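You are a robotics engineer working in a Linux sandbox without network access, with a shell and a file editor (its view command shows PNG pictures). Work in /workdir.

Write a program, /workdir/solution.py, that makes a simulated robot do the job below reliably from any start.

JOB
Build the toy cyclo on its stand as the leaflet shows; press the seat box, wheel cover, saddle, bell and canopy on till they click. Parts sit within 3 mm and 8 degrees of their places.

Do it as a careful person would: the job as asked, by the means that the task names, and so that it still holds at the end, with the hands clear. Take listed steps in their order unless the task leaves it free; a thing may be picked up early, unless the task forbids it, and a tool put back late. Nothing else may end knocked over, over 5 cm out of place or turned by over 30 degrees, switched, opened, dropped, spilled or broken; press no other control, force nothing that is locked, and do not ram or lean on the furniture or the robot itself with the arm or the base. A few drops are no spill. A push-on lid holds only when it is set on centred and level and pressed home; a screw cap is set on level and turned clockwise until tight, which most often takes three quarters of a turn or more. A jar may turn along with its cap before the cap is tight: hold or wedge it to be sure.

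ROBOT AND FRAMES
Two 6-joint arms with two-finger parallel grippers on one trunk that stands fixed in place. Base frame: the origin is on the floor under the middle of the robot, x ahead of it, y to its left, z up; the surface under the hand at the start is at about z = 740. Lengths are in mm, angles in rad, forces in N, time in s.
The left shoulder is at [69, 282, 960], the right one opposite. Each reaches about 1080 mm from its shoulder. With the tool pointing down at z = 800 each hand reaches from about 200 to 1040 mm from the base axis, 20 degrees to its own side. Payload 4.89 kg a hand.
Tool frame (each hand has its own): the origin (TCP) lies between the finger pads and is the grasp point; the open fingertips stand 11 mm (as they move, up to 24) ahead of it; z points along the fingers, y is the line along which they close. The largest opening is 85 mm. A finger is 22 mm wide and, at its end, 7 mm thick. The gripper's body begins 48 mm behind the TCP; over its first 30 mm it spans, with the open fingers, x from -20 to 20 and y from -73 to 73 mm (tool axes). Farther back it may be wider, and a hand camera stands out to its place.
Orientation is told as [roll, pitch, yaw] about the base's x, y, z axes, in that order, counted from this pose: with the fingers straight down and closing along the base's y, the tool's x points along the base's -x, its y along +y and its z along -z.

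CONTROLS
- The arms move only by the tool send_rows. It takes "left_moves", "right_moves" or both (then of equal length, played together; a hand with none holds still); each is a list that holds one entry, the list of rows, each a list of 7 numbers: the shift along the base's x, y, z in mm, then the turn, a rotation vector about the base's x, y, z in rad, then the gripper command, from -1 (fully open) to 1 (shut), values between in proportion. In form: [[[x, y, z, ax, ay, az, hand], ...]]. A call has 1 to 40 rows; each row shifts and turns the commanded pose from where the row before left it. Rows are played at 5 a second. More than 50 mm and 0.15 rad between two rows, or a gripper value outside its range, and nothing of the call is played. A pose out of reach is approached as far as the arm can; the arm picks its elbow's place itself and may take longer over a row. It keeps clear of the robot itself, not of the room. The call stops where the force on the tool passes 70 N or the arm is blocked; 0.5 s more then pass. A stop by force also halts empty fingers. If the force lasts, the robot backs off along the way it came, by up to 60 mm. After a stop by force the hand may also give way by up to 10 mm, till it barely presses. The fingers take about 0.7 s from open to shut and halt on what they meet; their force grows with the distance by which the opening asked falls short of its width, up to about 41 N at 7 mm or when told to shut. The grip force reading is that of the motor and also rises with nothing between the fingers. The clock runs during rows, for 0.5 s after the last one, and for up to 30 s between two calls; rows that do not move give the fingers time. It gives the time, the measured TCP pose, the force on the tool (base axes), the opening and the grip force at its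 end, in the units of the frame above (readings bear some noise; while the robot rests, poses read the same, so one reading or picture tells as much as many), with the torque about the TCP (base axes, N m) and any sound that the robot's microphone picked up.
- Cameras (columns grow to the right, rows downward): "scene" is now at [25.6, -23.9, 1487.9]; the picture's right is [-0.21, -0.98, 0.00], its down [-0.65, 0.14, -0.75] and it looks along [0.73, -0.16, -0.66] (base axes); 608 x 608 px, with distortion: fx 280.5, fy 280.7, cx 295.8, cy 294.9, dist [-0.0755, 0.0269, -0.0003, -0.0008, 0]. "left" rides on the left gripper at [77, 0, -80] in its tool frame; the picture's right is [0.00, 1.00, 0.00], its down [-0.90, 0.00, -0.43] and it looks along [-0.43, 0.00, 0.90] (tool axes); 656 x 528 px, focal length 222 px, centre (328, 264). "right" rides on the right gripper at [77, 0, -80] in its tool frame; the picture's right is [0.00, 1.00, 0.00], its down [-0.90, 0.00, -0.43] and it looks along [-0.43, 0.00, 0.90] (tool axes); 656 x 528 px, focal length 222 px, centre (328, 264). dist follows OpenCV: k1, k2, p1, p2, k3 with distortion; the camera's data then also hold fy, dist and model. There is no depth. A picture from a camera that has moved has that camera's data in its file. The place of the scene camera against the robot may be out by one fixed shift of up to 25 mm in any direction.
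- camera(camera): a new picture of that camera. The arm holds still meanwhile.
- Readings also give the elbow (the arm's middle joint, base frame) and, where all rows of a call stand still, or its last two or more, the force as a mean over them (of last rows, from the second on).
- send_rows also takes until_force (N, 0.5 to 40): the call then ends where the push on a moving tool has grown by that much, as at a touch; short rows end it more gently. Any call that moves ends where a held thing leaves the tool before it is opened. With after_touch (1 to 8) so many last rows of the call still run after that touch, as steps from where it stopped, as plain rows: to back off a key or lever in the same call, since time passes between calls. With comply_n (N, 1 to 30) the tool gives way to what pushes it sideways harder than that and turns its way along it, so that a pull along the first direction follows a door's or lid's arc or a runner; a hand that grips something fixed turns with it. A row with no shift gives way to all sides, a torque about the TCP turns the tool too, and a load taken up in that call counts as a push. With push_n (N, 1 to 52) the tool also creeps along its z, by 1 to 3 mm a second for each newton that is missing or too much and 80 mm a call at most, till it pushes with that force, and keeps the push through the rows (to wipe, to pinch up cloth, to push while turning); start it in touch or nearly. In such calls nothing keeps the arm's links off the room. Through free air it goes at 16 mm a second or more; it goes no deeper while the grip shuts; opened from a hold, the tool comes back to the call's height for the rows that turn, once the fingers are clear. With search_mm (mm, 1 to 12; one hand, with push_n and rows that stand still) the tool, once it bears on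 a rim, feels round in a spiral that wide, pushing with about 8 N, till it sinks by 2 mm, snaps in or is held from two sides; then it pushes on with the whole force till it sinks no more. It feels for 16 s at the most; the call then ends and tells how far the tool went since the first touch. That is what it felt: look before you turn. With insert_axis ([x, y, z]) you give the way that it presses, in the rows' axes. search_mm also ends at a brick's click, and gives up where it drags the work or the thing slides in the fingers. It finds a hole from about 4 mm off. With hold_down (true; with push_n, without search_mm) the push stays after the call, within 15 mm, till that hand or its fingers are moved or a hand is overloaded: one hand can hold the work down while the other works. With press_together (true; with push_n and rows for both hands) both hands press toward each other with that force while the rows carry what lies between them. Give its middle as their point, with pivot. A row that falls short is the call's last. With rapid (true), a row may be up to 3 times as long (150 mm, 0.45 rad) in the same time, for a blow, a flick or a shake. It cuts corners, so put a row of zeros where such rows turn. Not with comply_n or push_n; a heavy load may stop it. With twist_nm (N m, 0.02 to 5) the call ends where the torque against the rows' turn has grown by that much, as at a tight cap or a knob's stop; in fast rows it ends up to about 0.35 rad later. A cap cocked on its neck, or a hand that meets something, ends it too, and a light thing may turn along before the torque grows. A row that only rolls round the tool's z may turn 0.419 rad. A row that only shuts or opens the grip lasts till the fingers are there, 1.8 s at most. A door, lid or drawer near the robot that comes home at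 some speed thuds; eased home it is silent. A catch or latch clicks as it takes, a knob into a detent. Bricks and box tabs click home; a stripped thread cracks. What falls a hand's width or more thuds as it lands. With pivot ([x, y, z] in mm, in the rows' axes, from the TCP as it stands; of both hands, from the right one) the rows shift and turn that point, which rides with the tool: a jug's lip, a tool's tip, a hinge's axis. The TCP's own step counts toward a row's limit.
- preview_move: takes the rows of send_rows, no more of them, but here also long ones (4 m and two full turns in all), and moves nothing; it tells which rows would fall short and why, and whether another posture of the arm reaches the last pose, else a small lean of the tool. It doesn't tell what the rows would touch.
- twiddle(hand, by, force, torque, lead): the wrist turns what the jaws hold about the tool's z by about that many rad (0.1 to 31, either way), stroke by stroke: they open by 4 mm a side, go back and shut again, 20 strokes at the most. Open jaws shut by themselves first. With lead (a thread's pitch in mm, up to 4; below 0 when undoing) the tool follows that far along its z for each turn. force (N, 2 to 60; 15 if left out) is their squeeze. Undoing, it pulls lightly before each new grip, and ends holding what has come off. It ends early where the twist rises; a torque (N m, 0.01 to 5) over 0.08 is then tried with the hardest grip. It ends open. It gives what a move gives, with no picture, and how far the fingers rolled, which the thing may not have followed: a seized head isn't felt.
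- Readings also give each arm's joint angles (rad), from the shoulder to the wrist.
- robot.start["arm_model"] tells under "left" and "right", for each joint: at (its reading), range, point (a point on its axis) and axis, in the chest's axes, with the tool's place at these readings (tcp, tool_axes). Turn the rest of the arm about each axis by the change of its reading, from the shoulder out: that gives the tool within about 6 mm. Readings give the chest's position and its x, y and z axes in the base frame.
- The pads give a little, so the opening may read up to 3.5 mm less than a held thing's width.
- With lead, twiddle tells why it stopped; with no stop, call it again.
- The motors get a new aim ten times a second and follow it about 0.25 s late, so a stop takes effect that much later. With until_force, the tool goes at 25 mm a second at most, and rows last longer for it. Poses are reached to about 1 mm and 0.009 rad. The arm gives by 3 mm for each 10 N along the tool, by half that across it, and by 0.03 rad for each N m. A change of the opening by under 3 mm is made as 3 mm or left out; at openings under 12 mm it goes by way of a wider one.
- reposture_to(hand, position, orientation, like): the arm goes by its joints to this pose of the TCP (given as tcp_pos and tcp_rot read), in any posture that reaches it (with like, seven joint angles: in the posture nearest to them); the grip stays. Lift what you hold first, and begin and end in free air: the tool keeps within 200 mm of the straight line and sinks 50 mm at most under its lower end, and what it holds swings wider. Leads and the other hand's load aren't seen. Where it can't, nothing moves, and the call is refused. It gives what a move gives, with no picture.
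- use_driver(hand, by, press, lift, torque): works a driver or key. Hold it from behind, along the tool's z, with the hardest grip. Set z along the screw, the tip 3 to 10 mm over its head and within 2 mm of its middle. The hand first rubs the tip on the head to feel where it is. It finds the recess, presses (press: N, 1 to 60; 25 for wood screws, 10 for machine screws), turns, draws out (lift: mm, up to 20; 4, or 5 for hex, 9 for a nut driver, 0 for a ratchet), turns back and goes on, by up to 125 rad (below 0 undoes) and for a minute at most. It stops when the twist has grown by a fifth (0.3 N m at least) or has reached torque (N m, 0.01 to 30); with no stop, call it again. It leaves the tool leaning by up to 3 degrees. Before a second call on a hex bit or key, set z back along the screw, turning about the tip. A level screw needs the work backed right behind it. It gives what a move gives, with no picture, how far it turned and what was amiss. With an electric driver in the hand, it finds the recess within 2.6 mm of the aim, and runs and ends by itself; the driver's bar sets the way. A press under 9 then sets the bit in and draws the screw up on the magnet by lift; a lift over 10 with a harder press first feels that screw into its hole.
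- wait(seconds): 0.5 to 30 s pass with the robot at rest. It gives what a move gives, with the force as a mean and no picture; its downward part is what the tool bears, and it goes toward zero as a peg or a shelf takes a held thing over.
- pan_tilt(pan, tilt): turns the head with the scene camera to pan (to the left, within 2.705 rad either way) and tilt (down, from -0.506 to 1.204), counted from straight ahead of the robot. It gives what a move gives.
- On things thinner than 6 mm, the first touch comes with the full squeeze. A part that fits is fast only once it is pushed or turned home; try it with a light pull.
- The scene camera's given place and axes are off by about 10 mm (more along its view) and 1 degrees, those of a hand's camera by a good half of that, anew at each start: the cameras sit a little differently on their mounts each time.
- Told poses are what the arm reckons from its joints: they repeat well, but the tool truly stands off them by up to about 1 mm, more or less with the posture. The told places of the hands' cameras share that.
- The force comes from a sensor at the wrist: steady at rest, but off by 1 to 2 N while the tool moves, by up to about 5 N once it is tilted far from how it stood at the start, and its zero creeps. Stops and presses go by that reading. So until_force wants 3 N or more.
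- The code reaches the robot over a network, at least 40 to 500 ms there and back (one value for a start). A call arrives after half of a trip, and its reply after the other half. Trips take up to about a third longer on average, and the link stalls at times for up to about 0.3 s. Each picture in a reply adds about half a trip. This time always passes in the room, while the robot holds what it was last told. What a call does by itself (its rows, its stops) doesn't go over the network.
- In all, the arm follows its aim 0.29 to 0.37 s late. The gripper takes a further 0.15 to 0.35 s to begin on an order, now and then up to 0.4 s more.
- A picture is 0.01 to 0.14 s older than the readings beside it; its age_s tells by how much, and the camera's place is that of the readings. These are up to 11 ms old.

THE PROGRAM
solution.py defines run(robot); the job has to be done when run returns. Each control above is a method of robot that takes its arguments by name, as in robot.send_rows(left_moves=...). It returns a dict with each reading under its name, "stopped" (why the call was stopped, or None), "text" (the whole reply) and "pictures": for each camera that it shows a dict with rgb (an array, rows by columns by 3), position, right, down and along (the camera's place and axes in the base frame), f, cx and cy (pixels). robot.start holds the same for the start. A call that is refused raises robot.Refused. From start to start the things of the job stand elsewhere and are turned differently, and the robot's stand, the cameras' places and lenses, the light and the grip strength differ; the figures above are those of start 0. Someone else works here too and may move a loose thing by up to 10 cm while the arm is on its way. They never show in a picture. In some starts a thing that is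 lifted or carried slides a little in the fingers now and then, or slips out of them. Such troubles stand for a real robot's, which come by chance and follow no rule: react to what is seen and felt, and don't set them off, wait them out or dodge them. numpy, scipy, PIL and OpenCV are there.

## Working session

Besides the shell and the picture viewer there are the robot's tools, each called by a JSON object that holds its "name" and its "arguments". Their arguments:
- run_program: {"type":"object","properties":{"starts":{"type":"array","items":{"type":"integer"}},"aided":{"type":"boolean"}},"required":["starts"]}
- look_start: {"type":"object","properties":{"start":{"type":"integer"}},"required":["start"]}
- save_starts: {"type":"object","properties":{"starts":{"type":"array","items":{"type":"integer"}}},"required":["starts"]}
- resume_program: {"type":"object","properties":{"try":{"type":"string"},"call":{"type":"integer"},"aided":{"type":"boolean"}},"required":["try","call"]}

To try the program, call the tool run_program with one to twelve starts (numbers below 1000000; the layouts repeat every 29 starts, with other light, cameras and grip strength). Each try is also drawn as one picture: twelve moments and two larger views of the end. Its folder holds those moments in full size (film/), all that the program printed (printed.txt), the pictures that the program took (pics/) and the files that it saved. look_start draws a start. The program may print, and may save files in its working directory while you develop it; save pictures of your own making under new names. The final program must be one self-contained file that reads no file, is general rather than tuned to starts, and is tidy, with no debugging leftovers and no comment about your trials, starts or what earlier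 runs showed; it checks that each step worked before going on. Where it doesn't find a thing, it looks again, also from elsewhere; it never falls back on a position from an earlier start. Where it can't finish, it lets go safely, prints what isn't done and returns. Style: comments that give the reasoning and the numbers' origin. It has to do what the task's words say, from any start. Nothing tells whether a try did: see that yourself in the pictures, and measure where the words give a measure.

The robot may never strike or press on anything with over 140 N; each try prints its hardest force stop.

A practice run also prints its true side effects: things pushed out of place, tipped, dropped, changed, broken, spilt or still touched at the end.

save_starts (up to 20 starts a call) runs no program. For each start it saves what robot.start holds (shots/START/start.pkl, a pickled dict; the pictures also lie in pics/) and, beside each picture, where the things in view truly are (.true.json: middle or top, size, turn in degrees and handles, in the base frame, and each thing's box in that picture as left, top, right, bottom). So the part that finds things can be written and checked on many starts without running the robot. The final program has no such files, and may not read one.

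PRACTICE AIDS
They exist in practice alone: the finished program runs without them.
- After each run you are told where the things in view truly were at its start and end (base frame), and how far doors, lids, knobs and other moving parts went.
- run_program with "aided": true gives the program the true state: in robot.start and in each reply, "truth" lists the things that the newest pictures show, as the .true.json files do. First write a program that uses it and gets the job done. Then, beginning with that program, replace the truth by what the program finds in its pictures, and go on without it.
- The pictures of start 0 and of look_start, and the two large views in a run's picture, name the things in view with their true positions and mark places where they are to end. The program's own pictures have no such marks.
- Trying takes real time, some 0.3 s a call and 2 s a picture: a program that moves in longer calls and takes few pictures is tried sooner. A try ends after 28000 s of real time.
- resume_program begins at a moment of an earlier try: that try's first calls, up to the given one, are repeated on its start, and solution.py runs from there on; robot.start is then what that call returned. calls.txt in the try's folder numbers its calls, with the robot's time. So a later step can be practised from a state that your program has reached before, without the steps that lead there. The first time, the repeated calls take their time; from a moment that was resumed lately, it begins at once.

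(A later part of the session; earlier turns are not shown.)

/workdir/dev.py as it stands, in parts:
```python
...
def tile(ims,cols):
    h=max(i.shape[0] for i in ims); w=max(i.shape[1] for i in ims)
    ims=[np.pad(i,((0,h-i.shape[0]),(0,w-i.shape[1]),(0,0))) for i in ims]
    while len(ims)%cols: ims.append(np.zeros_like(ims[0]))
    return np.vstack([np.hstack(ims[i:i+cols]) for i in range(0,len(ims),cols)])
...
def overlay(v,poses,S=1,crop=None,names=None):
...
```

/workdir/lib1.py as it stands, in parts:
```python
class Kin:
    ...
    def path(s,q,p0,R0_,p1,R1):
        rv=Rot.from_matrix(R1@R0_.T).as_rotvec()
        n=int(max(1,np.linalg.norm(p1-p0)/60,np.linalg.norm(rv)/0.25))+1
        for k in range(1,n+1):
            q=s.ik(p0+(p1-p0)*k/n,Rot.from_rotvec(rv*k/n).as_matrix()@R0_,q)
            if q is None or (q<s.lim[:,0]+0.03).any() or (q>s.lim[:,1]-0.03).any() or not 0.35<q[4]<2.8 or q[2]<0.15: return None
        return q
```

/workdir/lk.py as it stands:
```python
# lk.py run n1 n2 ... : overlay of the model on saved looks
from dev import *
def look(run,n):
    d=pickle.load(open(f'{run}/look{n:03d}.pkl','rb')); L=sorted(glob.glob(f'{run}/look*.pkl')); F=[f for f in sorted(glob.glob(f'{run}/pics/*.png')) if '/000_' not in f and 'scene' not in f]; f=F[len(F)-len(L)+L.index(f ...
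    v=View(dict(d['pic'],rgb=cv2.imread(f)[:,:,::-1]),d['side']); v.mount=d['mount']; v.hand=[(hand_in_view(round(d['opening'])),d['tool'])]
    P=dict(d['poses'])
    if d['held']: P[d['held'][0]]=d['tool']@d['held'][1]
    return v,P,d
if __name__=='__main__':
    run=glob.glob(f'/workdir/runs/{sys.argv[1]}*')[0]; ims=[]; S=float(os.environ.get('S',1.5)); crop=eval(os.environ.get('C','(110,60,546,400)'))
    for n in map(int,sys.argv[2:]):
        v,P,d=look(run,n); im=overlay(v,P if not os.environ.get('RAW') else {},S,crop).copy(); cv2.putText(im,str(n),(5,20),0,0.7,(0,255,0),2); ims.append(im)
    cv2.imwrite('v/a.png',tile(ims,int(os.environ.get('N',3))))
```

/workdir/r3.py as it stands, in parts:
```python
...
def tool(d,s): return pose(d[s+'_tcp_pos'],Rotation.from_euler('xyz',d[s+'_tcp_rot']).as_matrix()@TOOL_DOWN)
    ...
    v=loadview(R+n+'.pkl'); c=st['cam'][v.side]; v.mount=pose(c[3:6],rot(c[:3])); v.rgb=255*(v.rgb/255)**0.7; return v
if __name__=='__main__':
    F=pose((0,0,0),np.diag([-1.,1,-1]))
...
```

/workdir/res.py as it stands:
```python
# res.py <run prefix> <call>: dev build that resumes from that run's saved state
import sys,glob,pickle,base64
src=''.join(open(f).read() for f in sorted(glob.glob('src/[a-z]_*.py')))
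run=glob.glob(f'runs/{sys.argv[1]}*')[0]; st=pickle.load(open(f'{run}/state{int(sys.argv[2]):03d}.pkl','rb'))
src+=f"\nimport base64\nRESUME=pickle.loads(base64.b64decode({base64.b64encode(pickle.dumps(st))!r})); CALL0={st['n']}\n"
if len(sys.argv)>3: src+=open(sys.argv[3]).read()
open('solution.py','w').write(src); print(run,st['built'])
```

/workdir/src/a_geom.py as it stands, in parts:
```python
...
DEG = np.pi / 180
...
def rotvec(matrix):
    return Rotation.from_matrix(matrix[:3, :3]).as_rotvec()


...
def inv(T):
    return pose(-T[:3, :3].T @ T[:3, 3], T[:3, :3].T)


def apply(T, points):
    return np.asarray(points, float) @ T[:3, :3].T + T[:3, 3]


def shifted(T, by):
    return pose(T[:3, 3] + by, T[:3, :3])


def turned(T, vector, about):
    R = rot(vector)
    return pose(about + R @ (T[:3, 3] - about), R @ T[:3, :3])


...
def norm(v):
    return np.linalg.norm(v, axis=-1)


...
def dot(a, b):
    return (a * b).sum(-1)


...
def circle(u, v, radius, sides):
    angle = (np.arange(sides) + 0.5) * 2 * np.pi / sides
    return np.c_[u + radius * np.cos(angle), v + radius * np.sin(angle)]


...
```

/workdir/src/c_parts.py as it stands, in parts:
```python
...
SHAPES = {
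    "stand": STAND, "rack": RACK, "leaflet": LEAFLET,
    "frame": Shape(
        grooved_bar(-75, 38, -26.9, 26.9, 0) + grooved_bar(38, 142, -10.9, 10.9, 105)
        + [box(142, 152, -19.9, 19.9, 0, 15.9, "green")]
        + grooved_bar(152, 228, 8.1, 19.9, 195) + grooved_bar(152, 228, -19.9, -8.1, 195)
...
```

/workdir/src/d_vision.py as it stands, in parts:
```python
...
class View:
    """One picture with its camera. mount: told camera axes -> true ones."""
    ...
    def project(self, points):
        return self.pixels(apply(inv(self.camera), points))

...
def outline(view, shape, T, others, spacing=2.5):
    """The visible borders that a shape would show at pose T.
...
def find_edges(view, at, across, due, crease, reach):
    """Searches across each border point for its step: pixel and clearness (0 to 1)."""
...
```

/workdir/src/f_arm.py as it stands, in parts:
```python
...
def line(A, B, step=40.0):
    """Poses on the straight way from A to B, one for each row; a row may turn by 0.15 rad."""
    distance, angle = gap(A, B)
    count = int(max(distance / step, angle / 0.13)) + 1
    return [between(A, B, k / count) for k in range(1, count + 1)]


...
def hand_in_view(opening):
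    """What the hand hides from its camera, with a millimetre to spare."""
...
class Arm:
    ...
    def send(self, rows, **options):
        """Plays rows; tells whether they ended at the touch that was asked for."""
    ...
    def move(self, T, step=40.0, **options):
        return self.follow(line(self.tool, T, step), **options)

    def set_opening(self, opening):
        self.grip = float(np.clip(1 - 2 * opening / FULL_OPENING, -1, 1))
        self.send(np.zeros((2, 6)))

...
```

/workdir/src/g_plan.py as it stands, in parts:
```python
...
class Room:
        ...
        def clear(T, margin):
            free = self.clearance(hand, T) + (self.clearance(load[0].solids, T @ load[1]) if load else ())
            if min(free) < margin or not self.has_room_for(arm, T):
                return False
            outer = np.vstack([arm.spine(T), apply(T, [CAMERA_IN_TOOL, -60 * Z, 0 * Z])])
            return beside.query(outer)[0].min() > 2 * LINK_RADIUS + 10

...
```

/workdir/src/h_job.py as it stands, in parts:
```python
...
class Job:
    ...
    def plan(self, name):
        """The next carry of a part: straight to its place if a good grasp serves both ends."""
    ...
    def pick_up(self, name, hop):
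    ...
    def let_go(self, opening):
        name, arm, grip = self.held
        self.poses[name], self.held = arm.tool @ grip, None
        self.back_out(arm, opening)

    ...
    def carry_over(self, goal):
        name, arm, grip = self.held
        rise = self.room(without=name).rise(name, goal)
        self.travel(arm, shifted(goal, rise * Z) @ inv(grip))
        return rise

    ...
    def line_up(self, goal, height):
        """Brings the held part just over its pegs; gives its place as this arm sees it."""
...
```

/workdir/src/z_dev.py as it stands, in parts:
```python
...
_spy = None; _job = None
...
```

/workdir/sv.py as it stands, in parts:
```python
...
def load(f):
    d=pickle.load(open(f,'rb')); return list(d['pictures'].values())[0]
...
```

View /workdir/runs/012_start34/film.png

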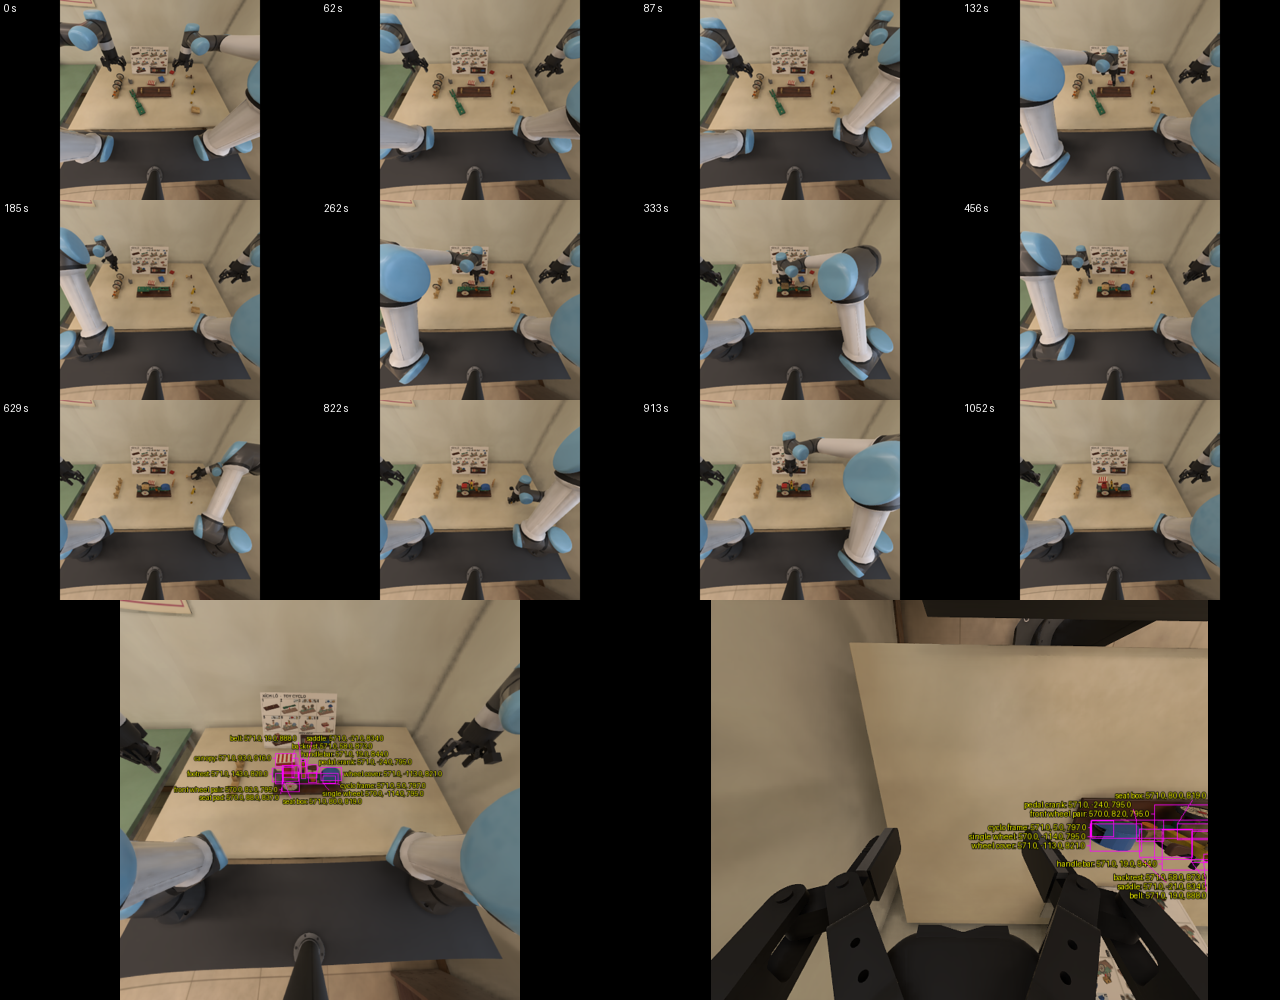

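```bash
cd /workdir && ls runs/012_start32/look*.pkl | sed 's/.*look//;s/.pkl//' | tr '\n' ' '; rm -f v/a.png; S=1 C='(0,0,656,450)' N=2 python3 lk.py 012_start32 163 166 168 170
```

```text
004 006 008 010 012 014 016 018 021 023 026 028 032 035 040 043 045 050 054 057 061 064 069 072 075 079 082 087 091 094 099 102 104 106 111 116 119 127 129 131 135 138 142 150 154 156 158 161 164 166 168 175 177 179 181 183 185 187 189 193 196 198 200 207 209 211 213 215 217 219 221 225 228 230 232 239 241 243 245 247 249 251 253 257 260 262 264 271 273 275 277 279 281 283 285 289 Traceback (most recent call last):
  File "/workdir/lk.py", line 12, in <module>
    v,P,d=look(run,n); im=overlay(v,P if not os.environ.get('RAW') else {},S,crop).copy(); cv2.putText(im,str(n),(5,20),0,0.7,(0,255,0),2); ims.append(im)
          ~~~~^^^^^^^
  File "/workdir/lk.py", line 4, in look
    d=pickle.load(open(f'{run}/look{n:03d}.pkl','rb')); L=sorted(glob.glob(f'{run}/look*.pkl')); F=[f for f in sorted(glob.glob(f'{run}/pics/*.png')) if '/000_' not in f and 'scene' not in f]; f=F[len(F)-len(L)+L.index(f'{run}/look{n:03d}.pkl')]
                  ~~~~^^^^^^^^^^^^^^^^^^^^^^^^^^^^^^^
FileNotFoundError: [Errno 2] No such file or directory: '/workdir/runs/012_start32/look163.pkl'
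```

```bash
cd /workdir && ls runs/012_start32/pics | head -12; cat > lk.py <<'E'
# lk.py run n1 n2 ... : overlay of the model on saved looks (env S scale, C crop or P part, N columns, RAW)
from dev import *
def look(run,n):
    if not os.path.isdir(run): run=glob.glob(f'/workdir/runs/{run}*')[0]
    d=pickle.load(open(f'{run}/look{n:03d}.pkl','rb')); L=sorted(glob.glob(f'{run}/look*.pkl'),key=lambda f:int(f.split('look')[-1][:-4])); F=[f for f in sorted(glob.glob(f'{run}/pics/*.png'),key=lambda f:int(os.path.basename(f).split('_')[0])) if '/000_' not in f and 'scene' not in f]; f=F[len(F)-len(L)+L.index(f'{run}/look{n:03d}.pkl')]
    v=View(dict(d['pic'],rgb=cv2.imread(f)[:,:,::-1]),d['side']); v.mount=d['mount']; v.hand=[(hand_in_view(round(d['opening'])),d['tool'])]; v.n=n
    P=dict(d['poses'])
    if d['held']: P[d['held'][0]]=d['tool']@d['held'][1]
    return v,P,d
def looks(run): return sorted(int(f.split('look')[-1][:-4]) for f in glob.glob(glob.glob(f'/workdir/runs/{run}*')[0]+'/look*.pkl'))
def zoom(v,P,name,size=440,raw=False,T=None):
    T=P[name] if T is None else T
    px=v.project(apply(T,SHAPES[name].corners)); c=(px.min(0)+px.max(0))/2; h=max((px.max(0)-px.min(0)).max()/2*1.25,20); S=size/(2*h)
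    M=np.array([[S,0,size/2-S*c[0]],[0,S,size/2-S*c[1]]]); im=cv2.warpAffine((255*(v.rgb[:,:,::-1]/255)**0.8).astype('u1'),M,(size,size),flags=cv2.INTER_CUBIC)
    if not raw:
        pts,ac,due,cr=outline(v,SHAPES[name],T,[(SHAPES[m],U) for m,U in P.items() if m!=name])
        for p,k in zip(v.project(apply(T,pts))@M[:,:2].T+M[:,2],cr): cv2.circle(im,(int(round(p[0])),int(round(p[1]))),1,(255,255,0) if k else (255,0,255),-1)
    cv2.putText(im,str(v.n),(5,20),0,0.7,(0,255,0),2); return im
if __name__=='__main__':
    ims=[]; S=float(os.environ.get('S',1)); crop=eval(os.environ.get('C','(0,0,656,450)'))
    for n in map(int,sys.argv[2:]):
        v,P,d=look(sys.argv[1],n)
        if os.environ.get('P'):
            name=os.environ['P']; T=P.get(name); 
            if T is None: T=last
            last=T; ims.append(zoom(v,P,name,raw=bool(os.environ.get('RAW')),T=T)); continue
        im=overlay(v,P if not os.environ.get('RAW') else {},S,crop).copy(); cv2.putText(im,str(n),(5,20),0,0.7,(0,255,0),2); ims.append(im)
    cv2.imwrite('v/a.png',tile(ims,int(os.environ.get('N',3))))
E
rm -f v/a.png; P=footrest python3 lk.py 012_start32 161 164 166 168 185 187
```

```text
000_left.json
000_left.png
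000_right.json
000_right.png
000_scene.json
000_scene.png
005_left.json
005_left.png
007_left.json
007_left.png
010_left.json
010_left.png
```

View /workdir/v/a.png

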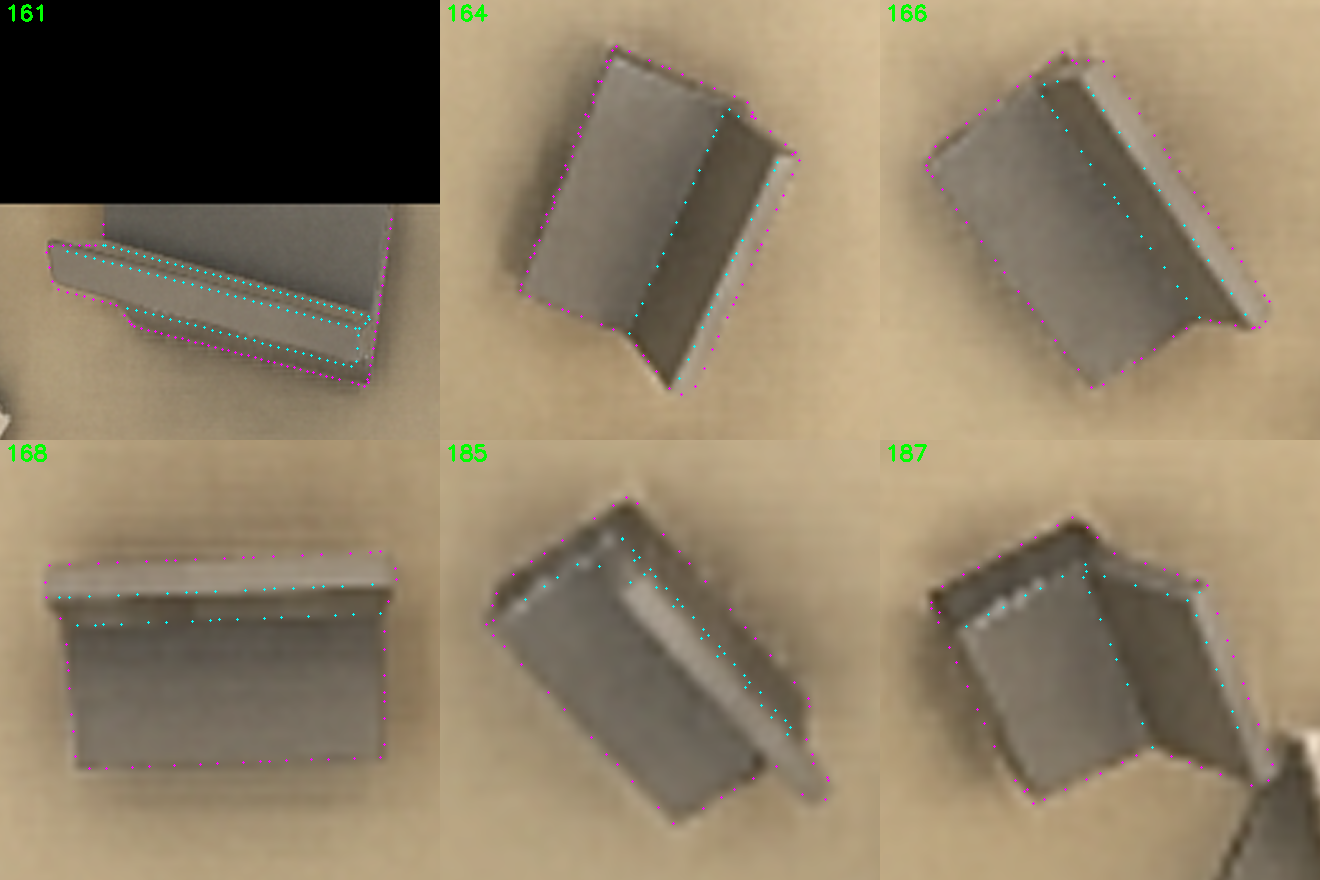

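```bash
cd /workdir && cat > t11.py <<'E'
from lk import *
def diag(run,n,name,T=None,reach=2):
    v,P,d=look(run,n); T=P.get(name,T)
    pts,ac,due,cr=outline(v,SHAPES[name],T,[(SHAPES[m],U) for m,U in P.items() if m!=name])
    at=v.project(apply(T,pts)); found,clear=find_edges(v,at,ac,due,cr,reach); miss=dot(at-found,ac)
    k=~cr; print(n,k.sum(),'clear',clear[k].mean().round(2),'absmiss',np.abs(miss[k]).mean().round(2),'share',(clear*np.exp(-0.5*(miss/.8)**2))[k].mean().round(2))
    im=zoom(v,P,name,raw=True,T=T); size=440
    px=v.project(apply(T,SHAPES[name].corners)); c=(px.min(0)+px.max(0))/2; h=max((px.max(0)-px.min(0)).max()/2*1.25,20); S=size/(2*h)
    for a,f,cl,c_ in zip(at,found,clear,cr):
        a=tuple(np.round((a-c)*S+size/2).astype(int).tolist()); f=tuple(np.round((f-c)*S+size/2).astype(int).tolist())
        cv2.line(im,a,f,(255,255,255),1); cv2.circle(im,f,2,(0,int(255*cl),int(255*(1-cl))),-1)
    return im,T
if __name__=='__main__':
    T=None; ims=[]
    for n in map(int,sys.argv[3:]): im,T=diag(sys.argv[1],n,sys.argv[2],T); ims.append(im)
    cv2.imwrite('v/a.png',tile(ims,3))
E
rm -f v/a.png; python3 t11.py 012_start32 footrest 161 164 166 168 185 187
```

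```text
161 79 clear 0.34 absmiss 0.97 share 0.22
164 79 clear 0.38 absmiss 0.39 share 0.33
166 62 clear 0.46 absmiss 0.53 share 0.38
168 52 clear 0.46 absmiss 0.61 share 0.37
185 46 clear 0.83 absmiss 0.29 share 0.79
187 50 clear 0.74 absmiss 0.75 share 0.61
```

View /workdir/v/a.png

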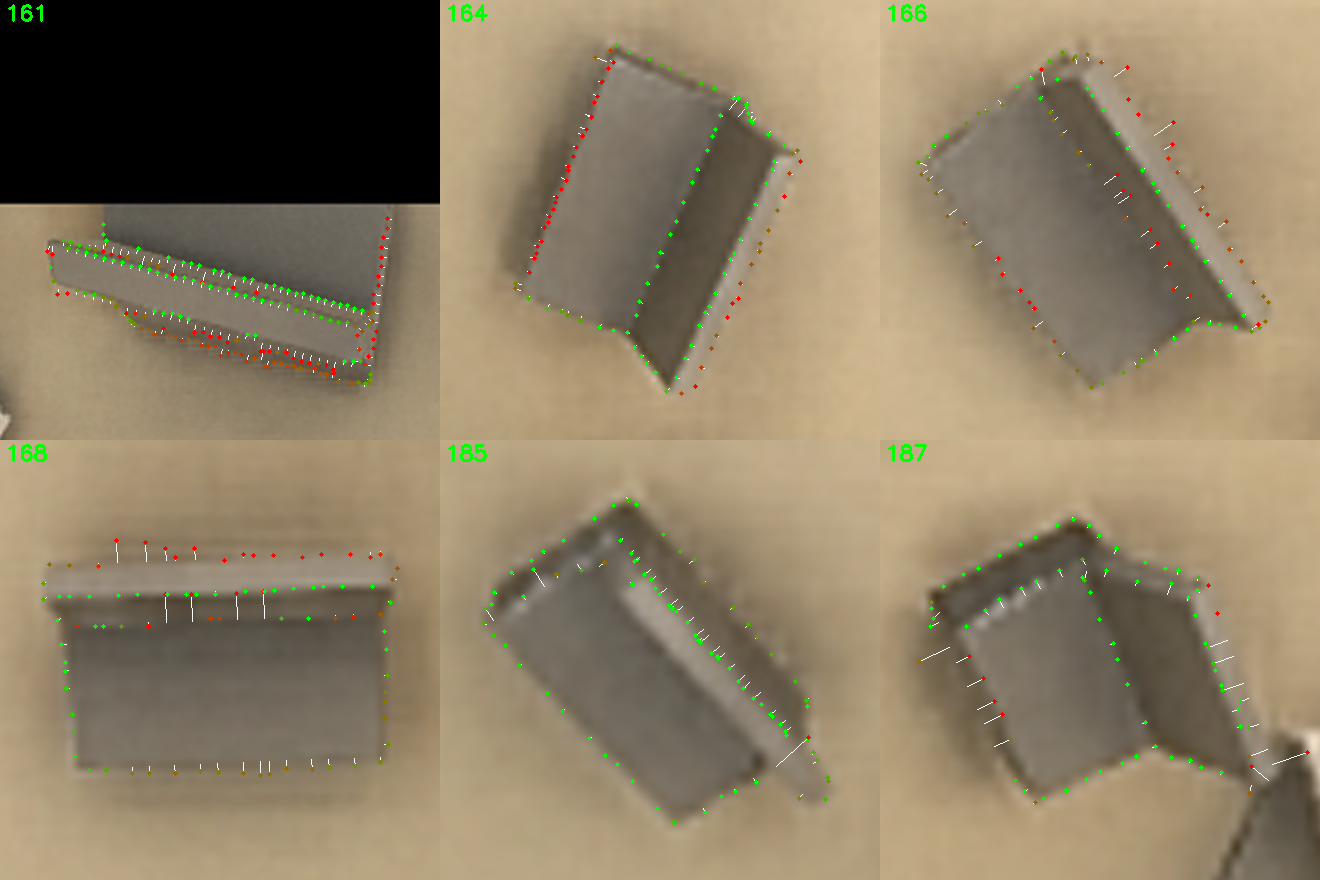

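```bash
cd /workdir && rm -f v/a.png; python3 - <<'E'
from lk import *
ims=[]
for run,n,name in (('012_start32',91,'single wheel'),('012_start32',94,'single wheel'),('012_start32',99,'single wheel'),('012_start32',104,'single wheel'),('012_start32',111,'single wheel'),('012_start34',119,'single wheel'),('012_start34',218,'saddle'),('012_start34',234,'saddle'),('012_start34',287,'saddle')):
    L=looks(run); n=min(L,key=lambda k:abs(k-n)); v,P,d=look(run,n); ims.append(zoom(v,P,name))
cv2.imwrite('v/a.png',tile(ims,3))
E
```

```text
(no output)
```

View /workdir/v/a.png

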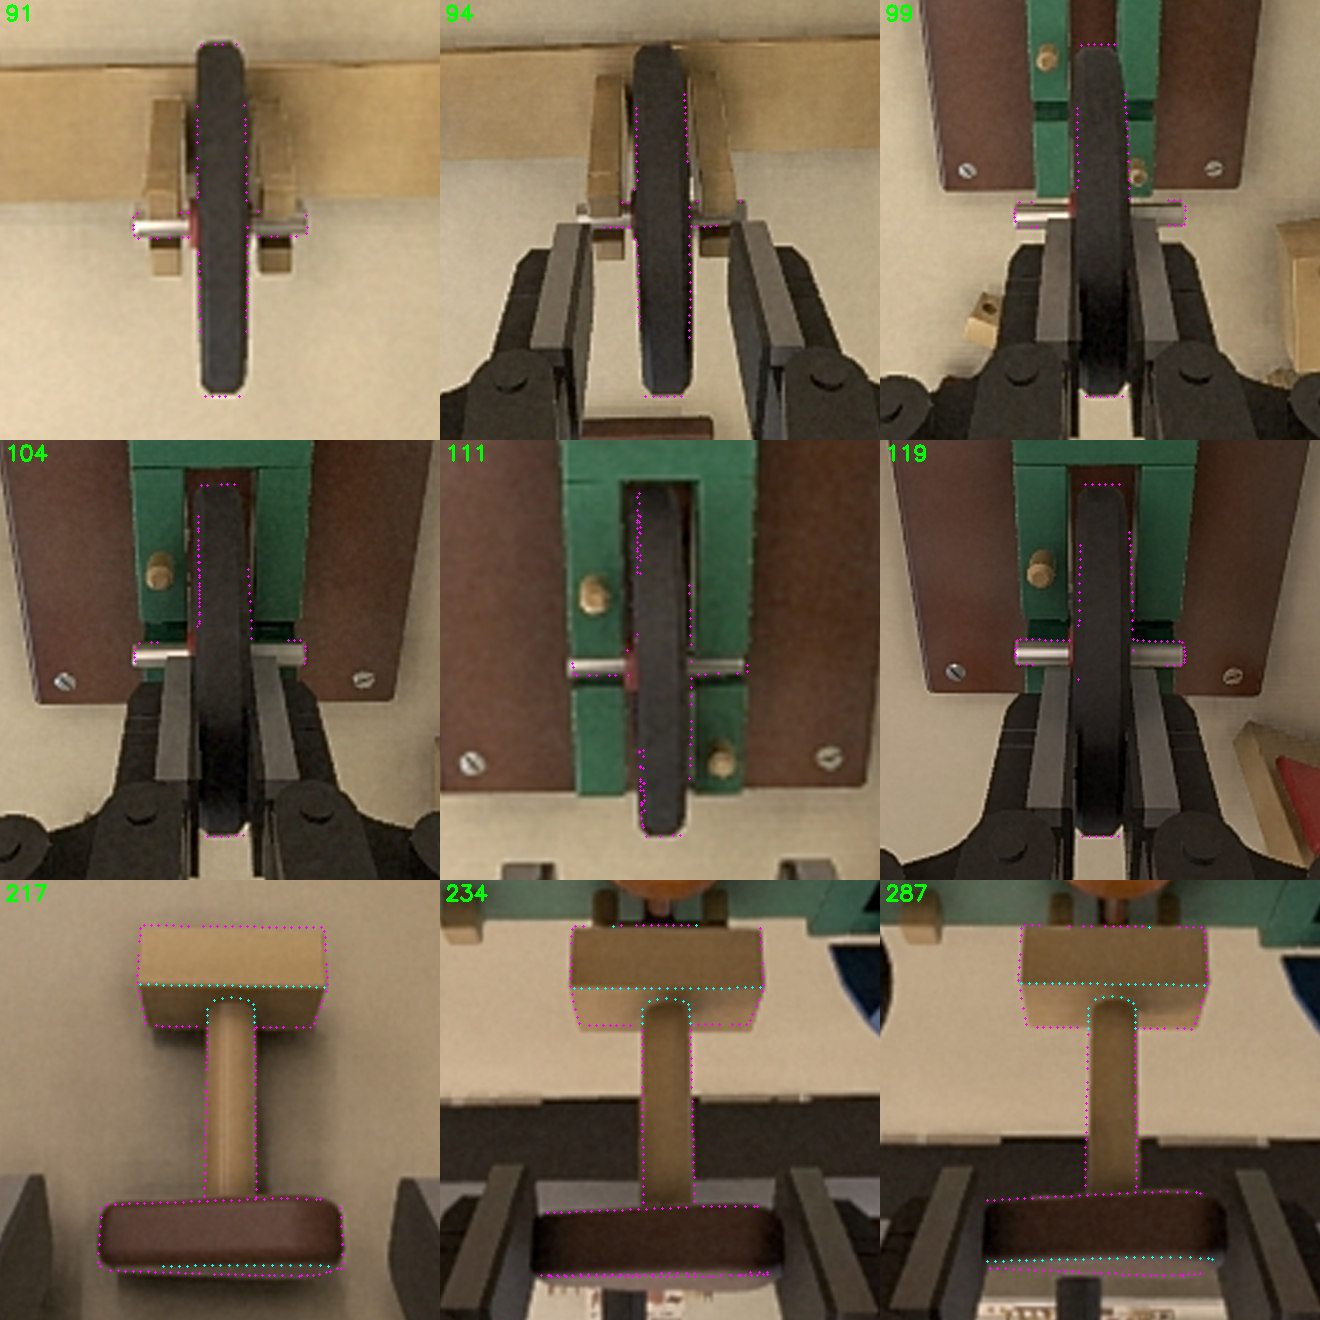

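```bash
cd /workdir && python3 - <<'E'
import numpy as np
np.set_printoptions(precision=2,suppress=True,linewidth=170)
for run in ('012_start34',):
    rows=[l.split() for l in open(f'runs/{run}/track.txt')]
    for side in ('left','right'):
        aim=None; out=[]
        for r in rows:
            if r[1]!=side: continue
            n,stop,push=int(r[0]),int(r[2]),int(r[3]); d=np.array(r[4:7],float); p=np.array(r[7:10],float)
            if aim is None or stop or push: aim=p.copy(); continue
            aim=aim+d; out.append((n,np.linalg.norm(d),*(p-aim)))
        out=np.array(out); print(side,len(out),out[:,2:].mean(0),out[:,2:].std(0),np.diff(out[:,2:],axis=0).std(0))
        if side=='left': print(out[20:75])
E
cat > e2.py <<'E'
def _run(robot):
    j=Job(robot); j.lost={}
    name='canopy'; hop=j.hop=j.plan(name); j.pick_up(name,hop); arm=hop.arm
    seen=j.line_up(hop.end.part,j.carry_over(hop.end.part)); grip=j.held[2]
    arm.move(shifted(seen,0.8*Z)@inv(grip),step=1.5,until_force=4); print((arm.tool@grip-seen)[:3,3],arm.force)
    arm.clicked=False
    for f in (8,12,16):
        if not arm.clicked: arm.send(np.zeros((4,6)),push_n=f); print(f,(arm.tool@grip-seen)[:3,3],arm.force,arm.clicked)
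    def tr():
        for n in ('canopy','backrest','seat box'): print('   truth',_spy.truth[n])
    arm.look(); tr()
    j.let_go(74); j.poses[name]=hop.end.part
    arm.look(); tr()
    _spy.wait(seconds=10); arm.look(); tr()
E
ls runs/012_start34/state*; python3 res.py 012_start34 420 e2.py
```

```text
left 110 [-0.33 -1.55 -2.86] [0.58 1.02 5.27] [0.35 0.49 1.27]
[[ 57.   187.25   0.4   -2.12   0.82]
 [ 59.     0.44  -0.05  -1.85   1.16]
 [ 60.     9.36  -0.6   -1.58   0.91]
 [ 62.     0.26  -0.74  -1.69   0.67]
 [ 63.    12.76  -0.07  -2.09   1.53]
 [ 64.     0.    -0.07  -2.19   1.33]
 [ 65.    70.    -0.1   -2.09   1.14]
 [ 67.     0.    -0.4   -2.29   1.04]
 [ 68.   403.78  -0.33  -1.37   0.99]
 [ 69.     0.    -0.33  -1.67   0.99]
 [ 71.    19.93  -0.31  -1.93   1.2 ]
 [ 72.    50.21   0.08  -1.88   0.9 ]
 [ 74.     0.     0.18  -1.78   1.  ]
 [ 75.    22.    -0.12  -1.58   0.6 ]
 [ 76.   335.78  -0.39  -2.5    0.66]
 [ 78.     1.28  -0.19  -2.54   0.6 ]
 [ 79.    11.94   0.22  -1.87   0.73]
 [ 81.     0.99  -0.09  -2.13   1.05]
 [ 82.    13.32  -0.29  -2.48   1.37]
 [ 83.     0.    -0.49  -2.38   0.17]
 [ 84.    70.    -1.27  -2.07   0.88]
 [ 86.   319.74  -1.12  -2.6    0.56]
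 [ 87.     0.    -1.12  -2.8    0.56]
 [ 89.    19.69  -0.75  -2.65   0.92]
 [ 90.    50.36  -0.46  -2.21   0.39]
 [ 92.     1.11   0.12  -3.03   0.42]
 [ 93.     0.     0.12  -2.93   0.42]
 [ 94.    31.    -0.68  -2.93   0.72]
 [ 95.   409.46  -0.25  -2.52   0.08]
 [ 97.     1.7   -0.49  -2.48   0.29]
 [ 98.    27.21  -0.83  -2.53   0.81]
 [100.     0.43  -1.07  -2.86   0.84]
 [101.    13.04  -1.01  -2.99   0.98]
 [102.     0.    -0.91  -2.99   1.08]
 [103.    70.    -0.66  -2.99   1.08]
 [105.     0.    -0.66  -2.99   1.08]
 [106.   412.1   -1.53  -2.76   0.71]
 [107.     0.    -1.53  -2.96   0.61]
 [109.    19.36  -1.37  -3.08   0.85]
 [110.    50.24  -1.58  -3.09   0.48]
 [112.     1.1   -1.09  -3.48   0.79]
 [113.     0.    -1.19  -2.38   0.89]
 [114.    55.    -1.49  -3.18   0.39]
 [115.   501.83  -1.35  -2.4    0.18]
 [117.     1.97  -1.49  -2.23   0.52]
 [118.    51.34  -1.33  -2.46   0.86]
 [120.     0.95  -0.98  -2.41   1.09]
 [121.    13.24  -1.03  -2.06   1.92]
 [122.     0.    -1.03  -2.06   0.92]
 [123.    70.    -1.04  -2.06   0.72]
 [125.   645.73  -1.14  -2.76  -0.08]
 [175.     0.    -0.84  -2.76   0.02]
 [176.   460.57  -1.59  -2.87  -0.04]
 [177.    16.96  -1.35  -2.87   0.3 ]
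 [190.    60.    -0.2   -0.1  -11.  ]]
right 198 [ 0.21  0.32 -5.07] [0.58 0.5  4.48] [0.43 0.37 1.42]
runs/012_start34/state046.pkl
runs/012_start34/state066.pkl
runs/012_start34/state085.pkl
runs/012_start34/state104.pkl
runs/012_start34/state124.pkl
runs/012_start34/state156.pkl
runs/012_start34/state190.pkl
runs/012_start34/state210.pkl
runs/012_start34/state273.pkl
runs/012_start34/state300.pkl
runs/012_start34/state321.pkl
runs/012_start34/state340.pkl
runs/012_start34/state344.pkl
runs/012_start34/state352.pkl
runs/012_start34/state360.pkl
runs/012_start34/state368.pkl
runs/012_start34/state376.pkl
runs/012_start34/state401.pkl
runs/012_start34/state420.pkl
runs/012_start34 ['frame', 'front wheel pair', 'pedal crank', 'single wheel', 'seat box', 'wheel cover', 'footrest', 'saddle', 'seat pad', 'handlebar', 'bell', 'backrest']
```

{"name": "resume_program", "arguments": {"try": "012_start34", "call": 420, "aided": true}}

```text
start 34: the program ran to its end; ended at 1013 s after 26 calls; force stops 0; side effects: none; picture: runs/013_start34/film.png
truly, at the start (base frame, mm): cyclo frame middle [461.0, 168.0, 753.0], turned 28.0 degrees; front wheel pair middle [715.0, 374.0, 786.0], turned -90.0 degrees; pedal crank middle [525.0, 376.0, 786.0], turned -90.0 degrees; single wheel middle [610.0, 376.0, 786.0], turned -90.0 degrees; footrest middle [716.0, 259.0, 760.0], turned -76.0 degrees; handlebar middle [544.0, -392.0, 784.0], turned -98.0 degrees; seat pad middle [872.0, -225.0, 748.0], turned 60.0 degrees; backrest middle [659.0, -207.0, 784.0], turned -113.0 degrees; seat box middle [348.0, -371.0, 759.0], turned 76.0 degrees; wheel cover middle [744.0, -83.0, 761.0], turned -164.0 degrees; saddle middle [790.0, -417.0, 753.0],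 turned -3.0 degrees; bell middle [433.0, -357.0, 748.0], turned -116.0 degrees; canopy middle [695.0, 25.0, 749.0], turned -101.0 degrees
truly, at the end (base frame, mm): cyclo frame middle [571.0, 5.0, 797.0], turned -90.0 degrees; front wheel pair middle [570.0, 82.0, 795.0], turned -90.0 degrees; pedal crank middle [571.0, -24.0, 795.0], turned -90.0 degrees; single wheel middle [570.0, -114.0, 795.0], turned 90.0 degrees; footrest middle [571.0, 143.0, 820.0], turned -90.0 degrees; handlebar middle [571.0, 19.0, 844.0], turned 90.0 degrees; seat pad middle [570.0, 88.0, 837.0], turned -91.0 degrees; backrest middle [571.0, 58.0, 873.0], turned -90.0 degrees; seat box middle [571.0, 80.0, 819.0], turned -90.0 degrees; wheel cover middle [571.0, -113.0, 821.0], turned -90.0 degrees; saddle middle [570.0, -21.0, 834.0], turned -90.0 degrees; bell middle [571.0, 19.0, 888.0], turned 81.0 degrees; canopy middle [571.0, 93.0, 916.0], turned -90.0 degrees; leaflet middle [941.0, 46.0, 873.0], turned -93.0 degrees
[420] canopy: left final=True w=53.8 open 68/74 tilt 0/0 cost 0.7/0.9 cam [-1.  0.  0.] at [695.  25.] (1.5s)
   [432] grip change [ 0.23 -0.51  0.12] [-0.19  0.19  0.37] shift [ 0.78 -0.58  0.38] sup 0.92/469
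   [435] grip change [-0.13 -0.34 -0.31] [-0.04 -0.03 -0.05] shift [ 0.81 -0.66  0.73] sup 0.92/463
[-0.02 -0.66  1.17] [ 0.  -1.1  2.6]
8 [ 0.08 -0.78  1.04] [-0.4 -0.8  7.8] False
12 [-0.15 -0.78  0.74] [ 0.1 -1.1 11.7] False
   HEARD 440 snap
16 [-0.13 -0.56 -0.03] [-0.9  0.  16.1] True
   truth {'name': 'canopy', 'centre': [571.0, 86.0, 918.0], 'size': [82.0, 54.0, 19.0], 'yaw': -90.0, 'tilt': 0, 'foot_top_z': [908.0, 927.0]}
   truth {'name': 'backrest', 'centre': [571.0, 55.0, 873.0], 'size': [19.0, 54.0, 89.0], 'yaw': -90.0, 'tilt': 0, 'foot_top_z': [828.0, 917.0]}
   truth {'name': 'seat box', 'centre': [571.0, 80.0, 819.0], 'size': [68.0, 54.0, 38.0], 'yaw': -90.0, 'tilt': 0, 'foot_top_z': [800.0, 838.0]}
   truth {'name': 'canopy', 'centre': [571.0, 93.0, 916.0], 'size': [82.0, 54.0, 19.0], 'yaw': -90.0, 'tilt': 4, 'foot_top_z': [903.0, 928.0]}
   truth {'name': 'backrest', 'centre': [571.0, 58.0, 873.0], 'size': [19.0, 54.0, 89.0], 'yaw': -90.0, 'tilt': 4, 'foot_top_z': [828.0, 918.0]}
   truth {'name': 'seat box', 'centre': [571.0, 80.0, 819.0], 'size': [68.0, 54.0, 38.0], 'yaw': -90.0, 'tilt': 0, 'foot_top_z': [800.0, 838.0]}
   truth {'name': 'canopy', 'centre': [571.0, 93.0, 916.0], 'size': [82.0, 54.0, 19.0], 'yaw': -90.0, 'tilt': 4, 'foot_top_z': [903.0, 928.0]}
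   truth {'name': 'backrest', 'centre': [571.0, 58.0, 873.0], 'size': [19.0, 54.0, 89.0], 'yaw': -90.0, 'tilt': 4, 'foot_top_z': [828.0, 918.0]}
   truth {'name': 'seat box', 'centre': [571.0, 80.0, 819.0], 'size': [68.0, 54.0, 38.0], 'yaw': -90.0, 'tilt': 0, 'foot_top_z': [800.0, 838.0]}
calls 446 sim 1012s real 47s
```

```bash
cd /workdir && cat > e2.py <<'E'
def _run(robot):
    j=Job(robot); j.lost={}
    name='canopy'; hop=j.hop=j.plan(name); j.pick_up(name,hop); arm=hop.arm
    seen=j.line_up(hop.end.part,j.carry_over(hop.end.part)); grip=j.held[2]
    arm.move(shifted(seen,0.8*Z)@inv(grip),step=1.5,until_force=4); print((arm.tool@grip-seen)[:3,3],arm.force)
    arm.clicked=False
    for f in (8,12,16,20):
        if not arm.clicked: arm.send(np.zeros((4,6)),push_n=f); print(f,(arm.tool@grip-seen)[:3,3],arm.force,arm.clicked)
    def tr():
        arm.look()
        for n in ('canopy','backrest'): t=_spy.truth[n]; print('   truth',n,t['centre'],t['tilt'],t['foot_top_z'])
    arm.move(shifted(arm.tool,(0.3*arm.force[2])*Z)); print('unload',(arm.tool@grip-seen)[:3,3],arm.force); tr()
    for k,(ang,fw) in enumerate(((1.2,0.5),(2.5,0.8),(4,1.0))):
        piv=apply(seen,(34,0,9)); base=seen@inv(grip)
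        T=shifted(turned(base,ang*DEG*seen[:3,1],piv),-fw*seen[:3,0]+0.3*Z)
        arm.move(T); print('lean',ang,(arm.tool-base)[:3,3],rotvec(arm.tool@inv(base))/DEG,arm.force); tr()
        arm.set_opening(74); tr()
        _spy.wait(seconds=10); tr()
        arm.move(base); arm.set_opening(0); print(arm.opening); tr()
        break
    arm.set_opening(74); arm.move(shifted(arm.tool,70*Z)); tr()
E
python3 res.py 012_start34 420 e2.py
```

```text
runs/012_start34 ['frame', 'front wheel pair', 'pedal crank', 'single wheel', 'seat box', 'wheel cover', 'footrest', 'saddle', 'seat pad', 'handlebar', 'bell', 'backrest']
```

{"name": "resume_program", "arguments": {"try": "012_start34", "call": 420, "aided": true}}

```text
start 34: the program ran to its end; ended at 1023 s after 34 calls; force stops 0; side effects: none; picture: runs/014_start34/film.png
truly, at the start (base frame, mm): cyclo frame middle [461.0, 168.0, 753.0], turned 28.0 degrees; front wheel pair middle [715.0, 374.0, 786.0], turned -90.0 degrees; pedal crank middle [525.0, 376.0, 786.0], turned -90.0 degrees; single wheel middle [610.0, 376.0, 786.0], turned -90.0 degrees; footrest middle [716.0, 259.0, 760.0], turned -76.0 degrees; handlebar middle [544.0, -392.0, 784.0], turned -98.0 degrees; seat pad middle [872.0, -225.0, 748.0], turned 60.0 degrees; backrest middle [659.0, -207.0, 784.0], turned -113.0 degrees; seat box middle [348.0, -371.0, 759.0], turned 76.0 degrees; wheel cover middle [744.0, -83.0, 761.0], turned -164.0 degrees; saddle middle [790.0, -417.0, 753.0], turned -3.0 degrees; bell middle [433.0, -357.0, 748.0], turned -116.0 degrees; canopy middle [695.0, 25.0, 749.0], turned -101.0 degrees
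truly, at the end (base frame, mm): cyclo frame middle [570.0, 5.0, 797.0], turned -90.0 degrees; front wheel pair middle [570.0, 82.0, 795.0], turned -90.0 degrees; pedal crank middle [570.0, -24.0, 795.0], turned -90.0 degrees; single wheel middle [570.0, -114.0, 795.0], turned 90.0 degrees; footrest middle [571.0, 143.0, 820.0], turned -90.0 degrees; handlebar middle [571.0, 19.0, 844.0], turned 90.0 degrees; seat pad middle [570.0, 88.0, 837.0], turned -91.0 degrees; backrest middle [570.0, 56.0, 873.0], turned -89.0 degrees; seat box middle [570.0, 80.0, 819.0], turned -90.0 degrees; wheel cover middle [570.0, -113.0, 821.0], turned -90.0 degrees; saddle middle [570.0, -21.0, 834.0], turned -90.0 degrees; bell middle [571.0, 19.0, 888.0], turned 81.0 degrees; canopy middle [570.0, 88.0, 917.0], turned -90.0 degrees; leaflet middle [941.0, 46.0, 873.0], turned -93.0 degrees
[420] canopy: left final=True w=53.8 open 68/74 tilt 0/0 cost 0.7/0.9 cam [-1.  0.  0.] at [695.  25.] (1.5s)
   [432] grip change [-0.1   0.03  0.02] [-0.18  0.28  0.25] shift [ 0.91 -0.83  0.51] sup 0.93/464
   [435] grip change [0.11 0.06 0.03] [ 0.03  0.1  -0.01] shift [ 0.79 -0.99  0.88] sup 0.93/463
[ 0.41 -0.11  0.58] [-0.2 -0.3  2.7]
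8 [ 0.65 -0.31  0.38] [-0.4 -0.4  8.2] False
12 [ 0.75 -0.56  0.12] [-1.2 -0.3 12.2] False
   HEARD 440 snap
16 [ 0.57 -0.36 -0.56] [-2.1  0.8 14.4] True
unload [ 0.57 -0.26 -0.56] [-0.7 -0.1  6.8]
   truth canopy [571.0, 86.0, 918.0] 0 [908.0, 927.0]
   truth backrest [571.0, 55.0, 873.0] 0 [828.0, 917.0]
lean 1.2 [ 0.04 -0.48 -0.35] [ 0.66 -0.19 -0.22] [ 1.4 -3.1  2.9]
   truth canopy [571.0, 86.0, 918.0] 1 [908.0, 928.0]
   truth backrest [571.0, 55.0, 873.0] 1 [828.0, 917.0]
   truth canopy [570.0, 88.0, 918.0] 1 [908.0, 927.0]
   truth backrest [570.0, 56.0, 873.0] 1 [828.0, 917.0]
   truth canopy [570.0, 88.0, 918.0] 1 [908.0, 927.0]
   truth backrest [570.0, 56.0, 873.0] 1 [828.0, 917.0]
54.1
   truth canopy [570.0, 88.0, 918.0] 1 [908.0, 927.0]
   truth backrest [570.0, 56.0, 873.0] 1 [828.0, 917.0]
   truth canopy [570.0, 88.0, 917.0] 1 [907.0, 927.0]
   truth backrest [570.0, 56.0, 873.0] 1 [828.0, 917.0]
calls 454 sim 1022s real 59s
```

```bash
cd /workdir && rm -f v/a.png; S=0.8 N=3 python3 lk.py 012_start32 119 127 135 138 142 150
```

```text
(no output)
```

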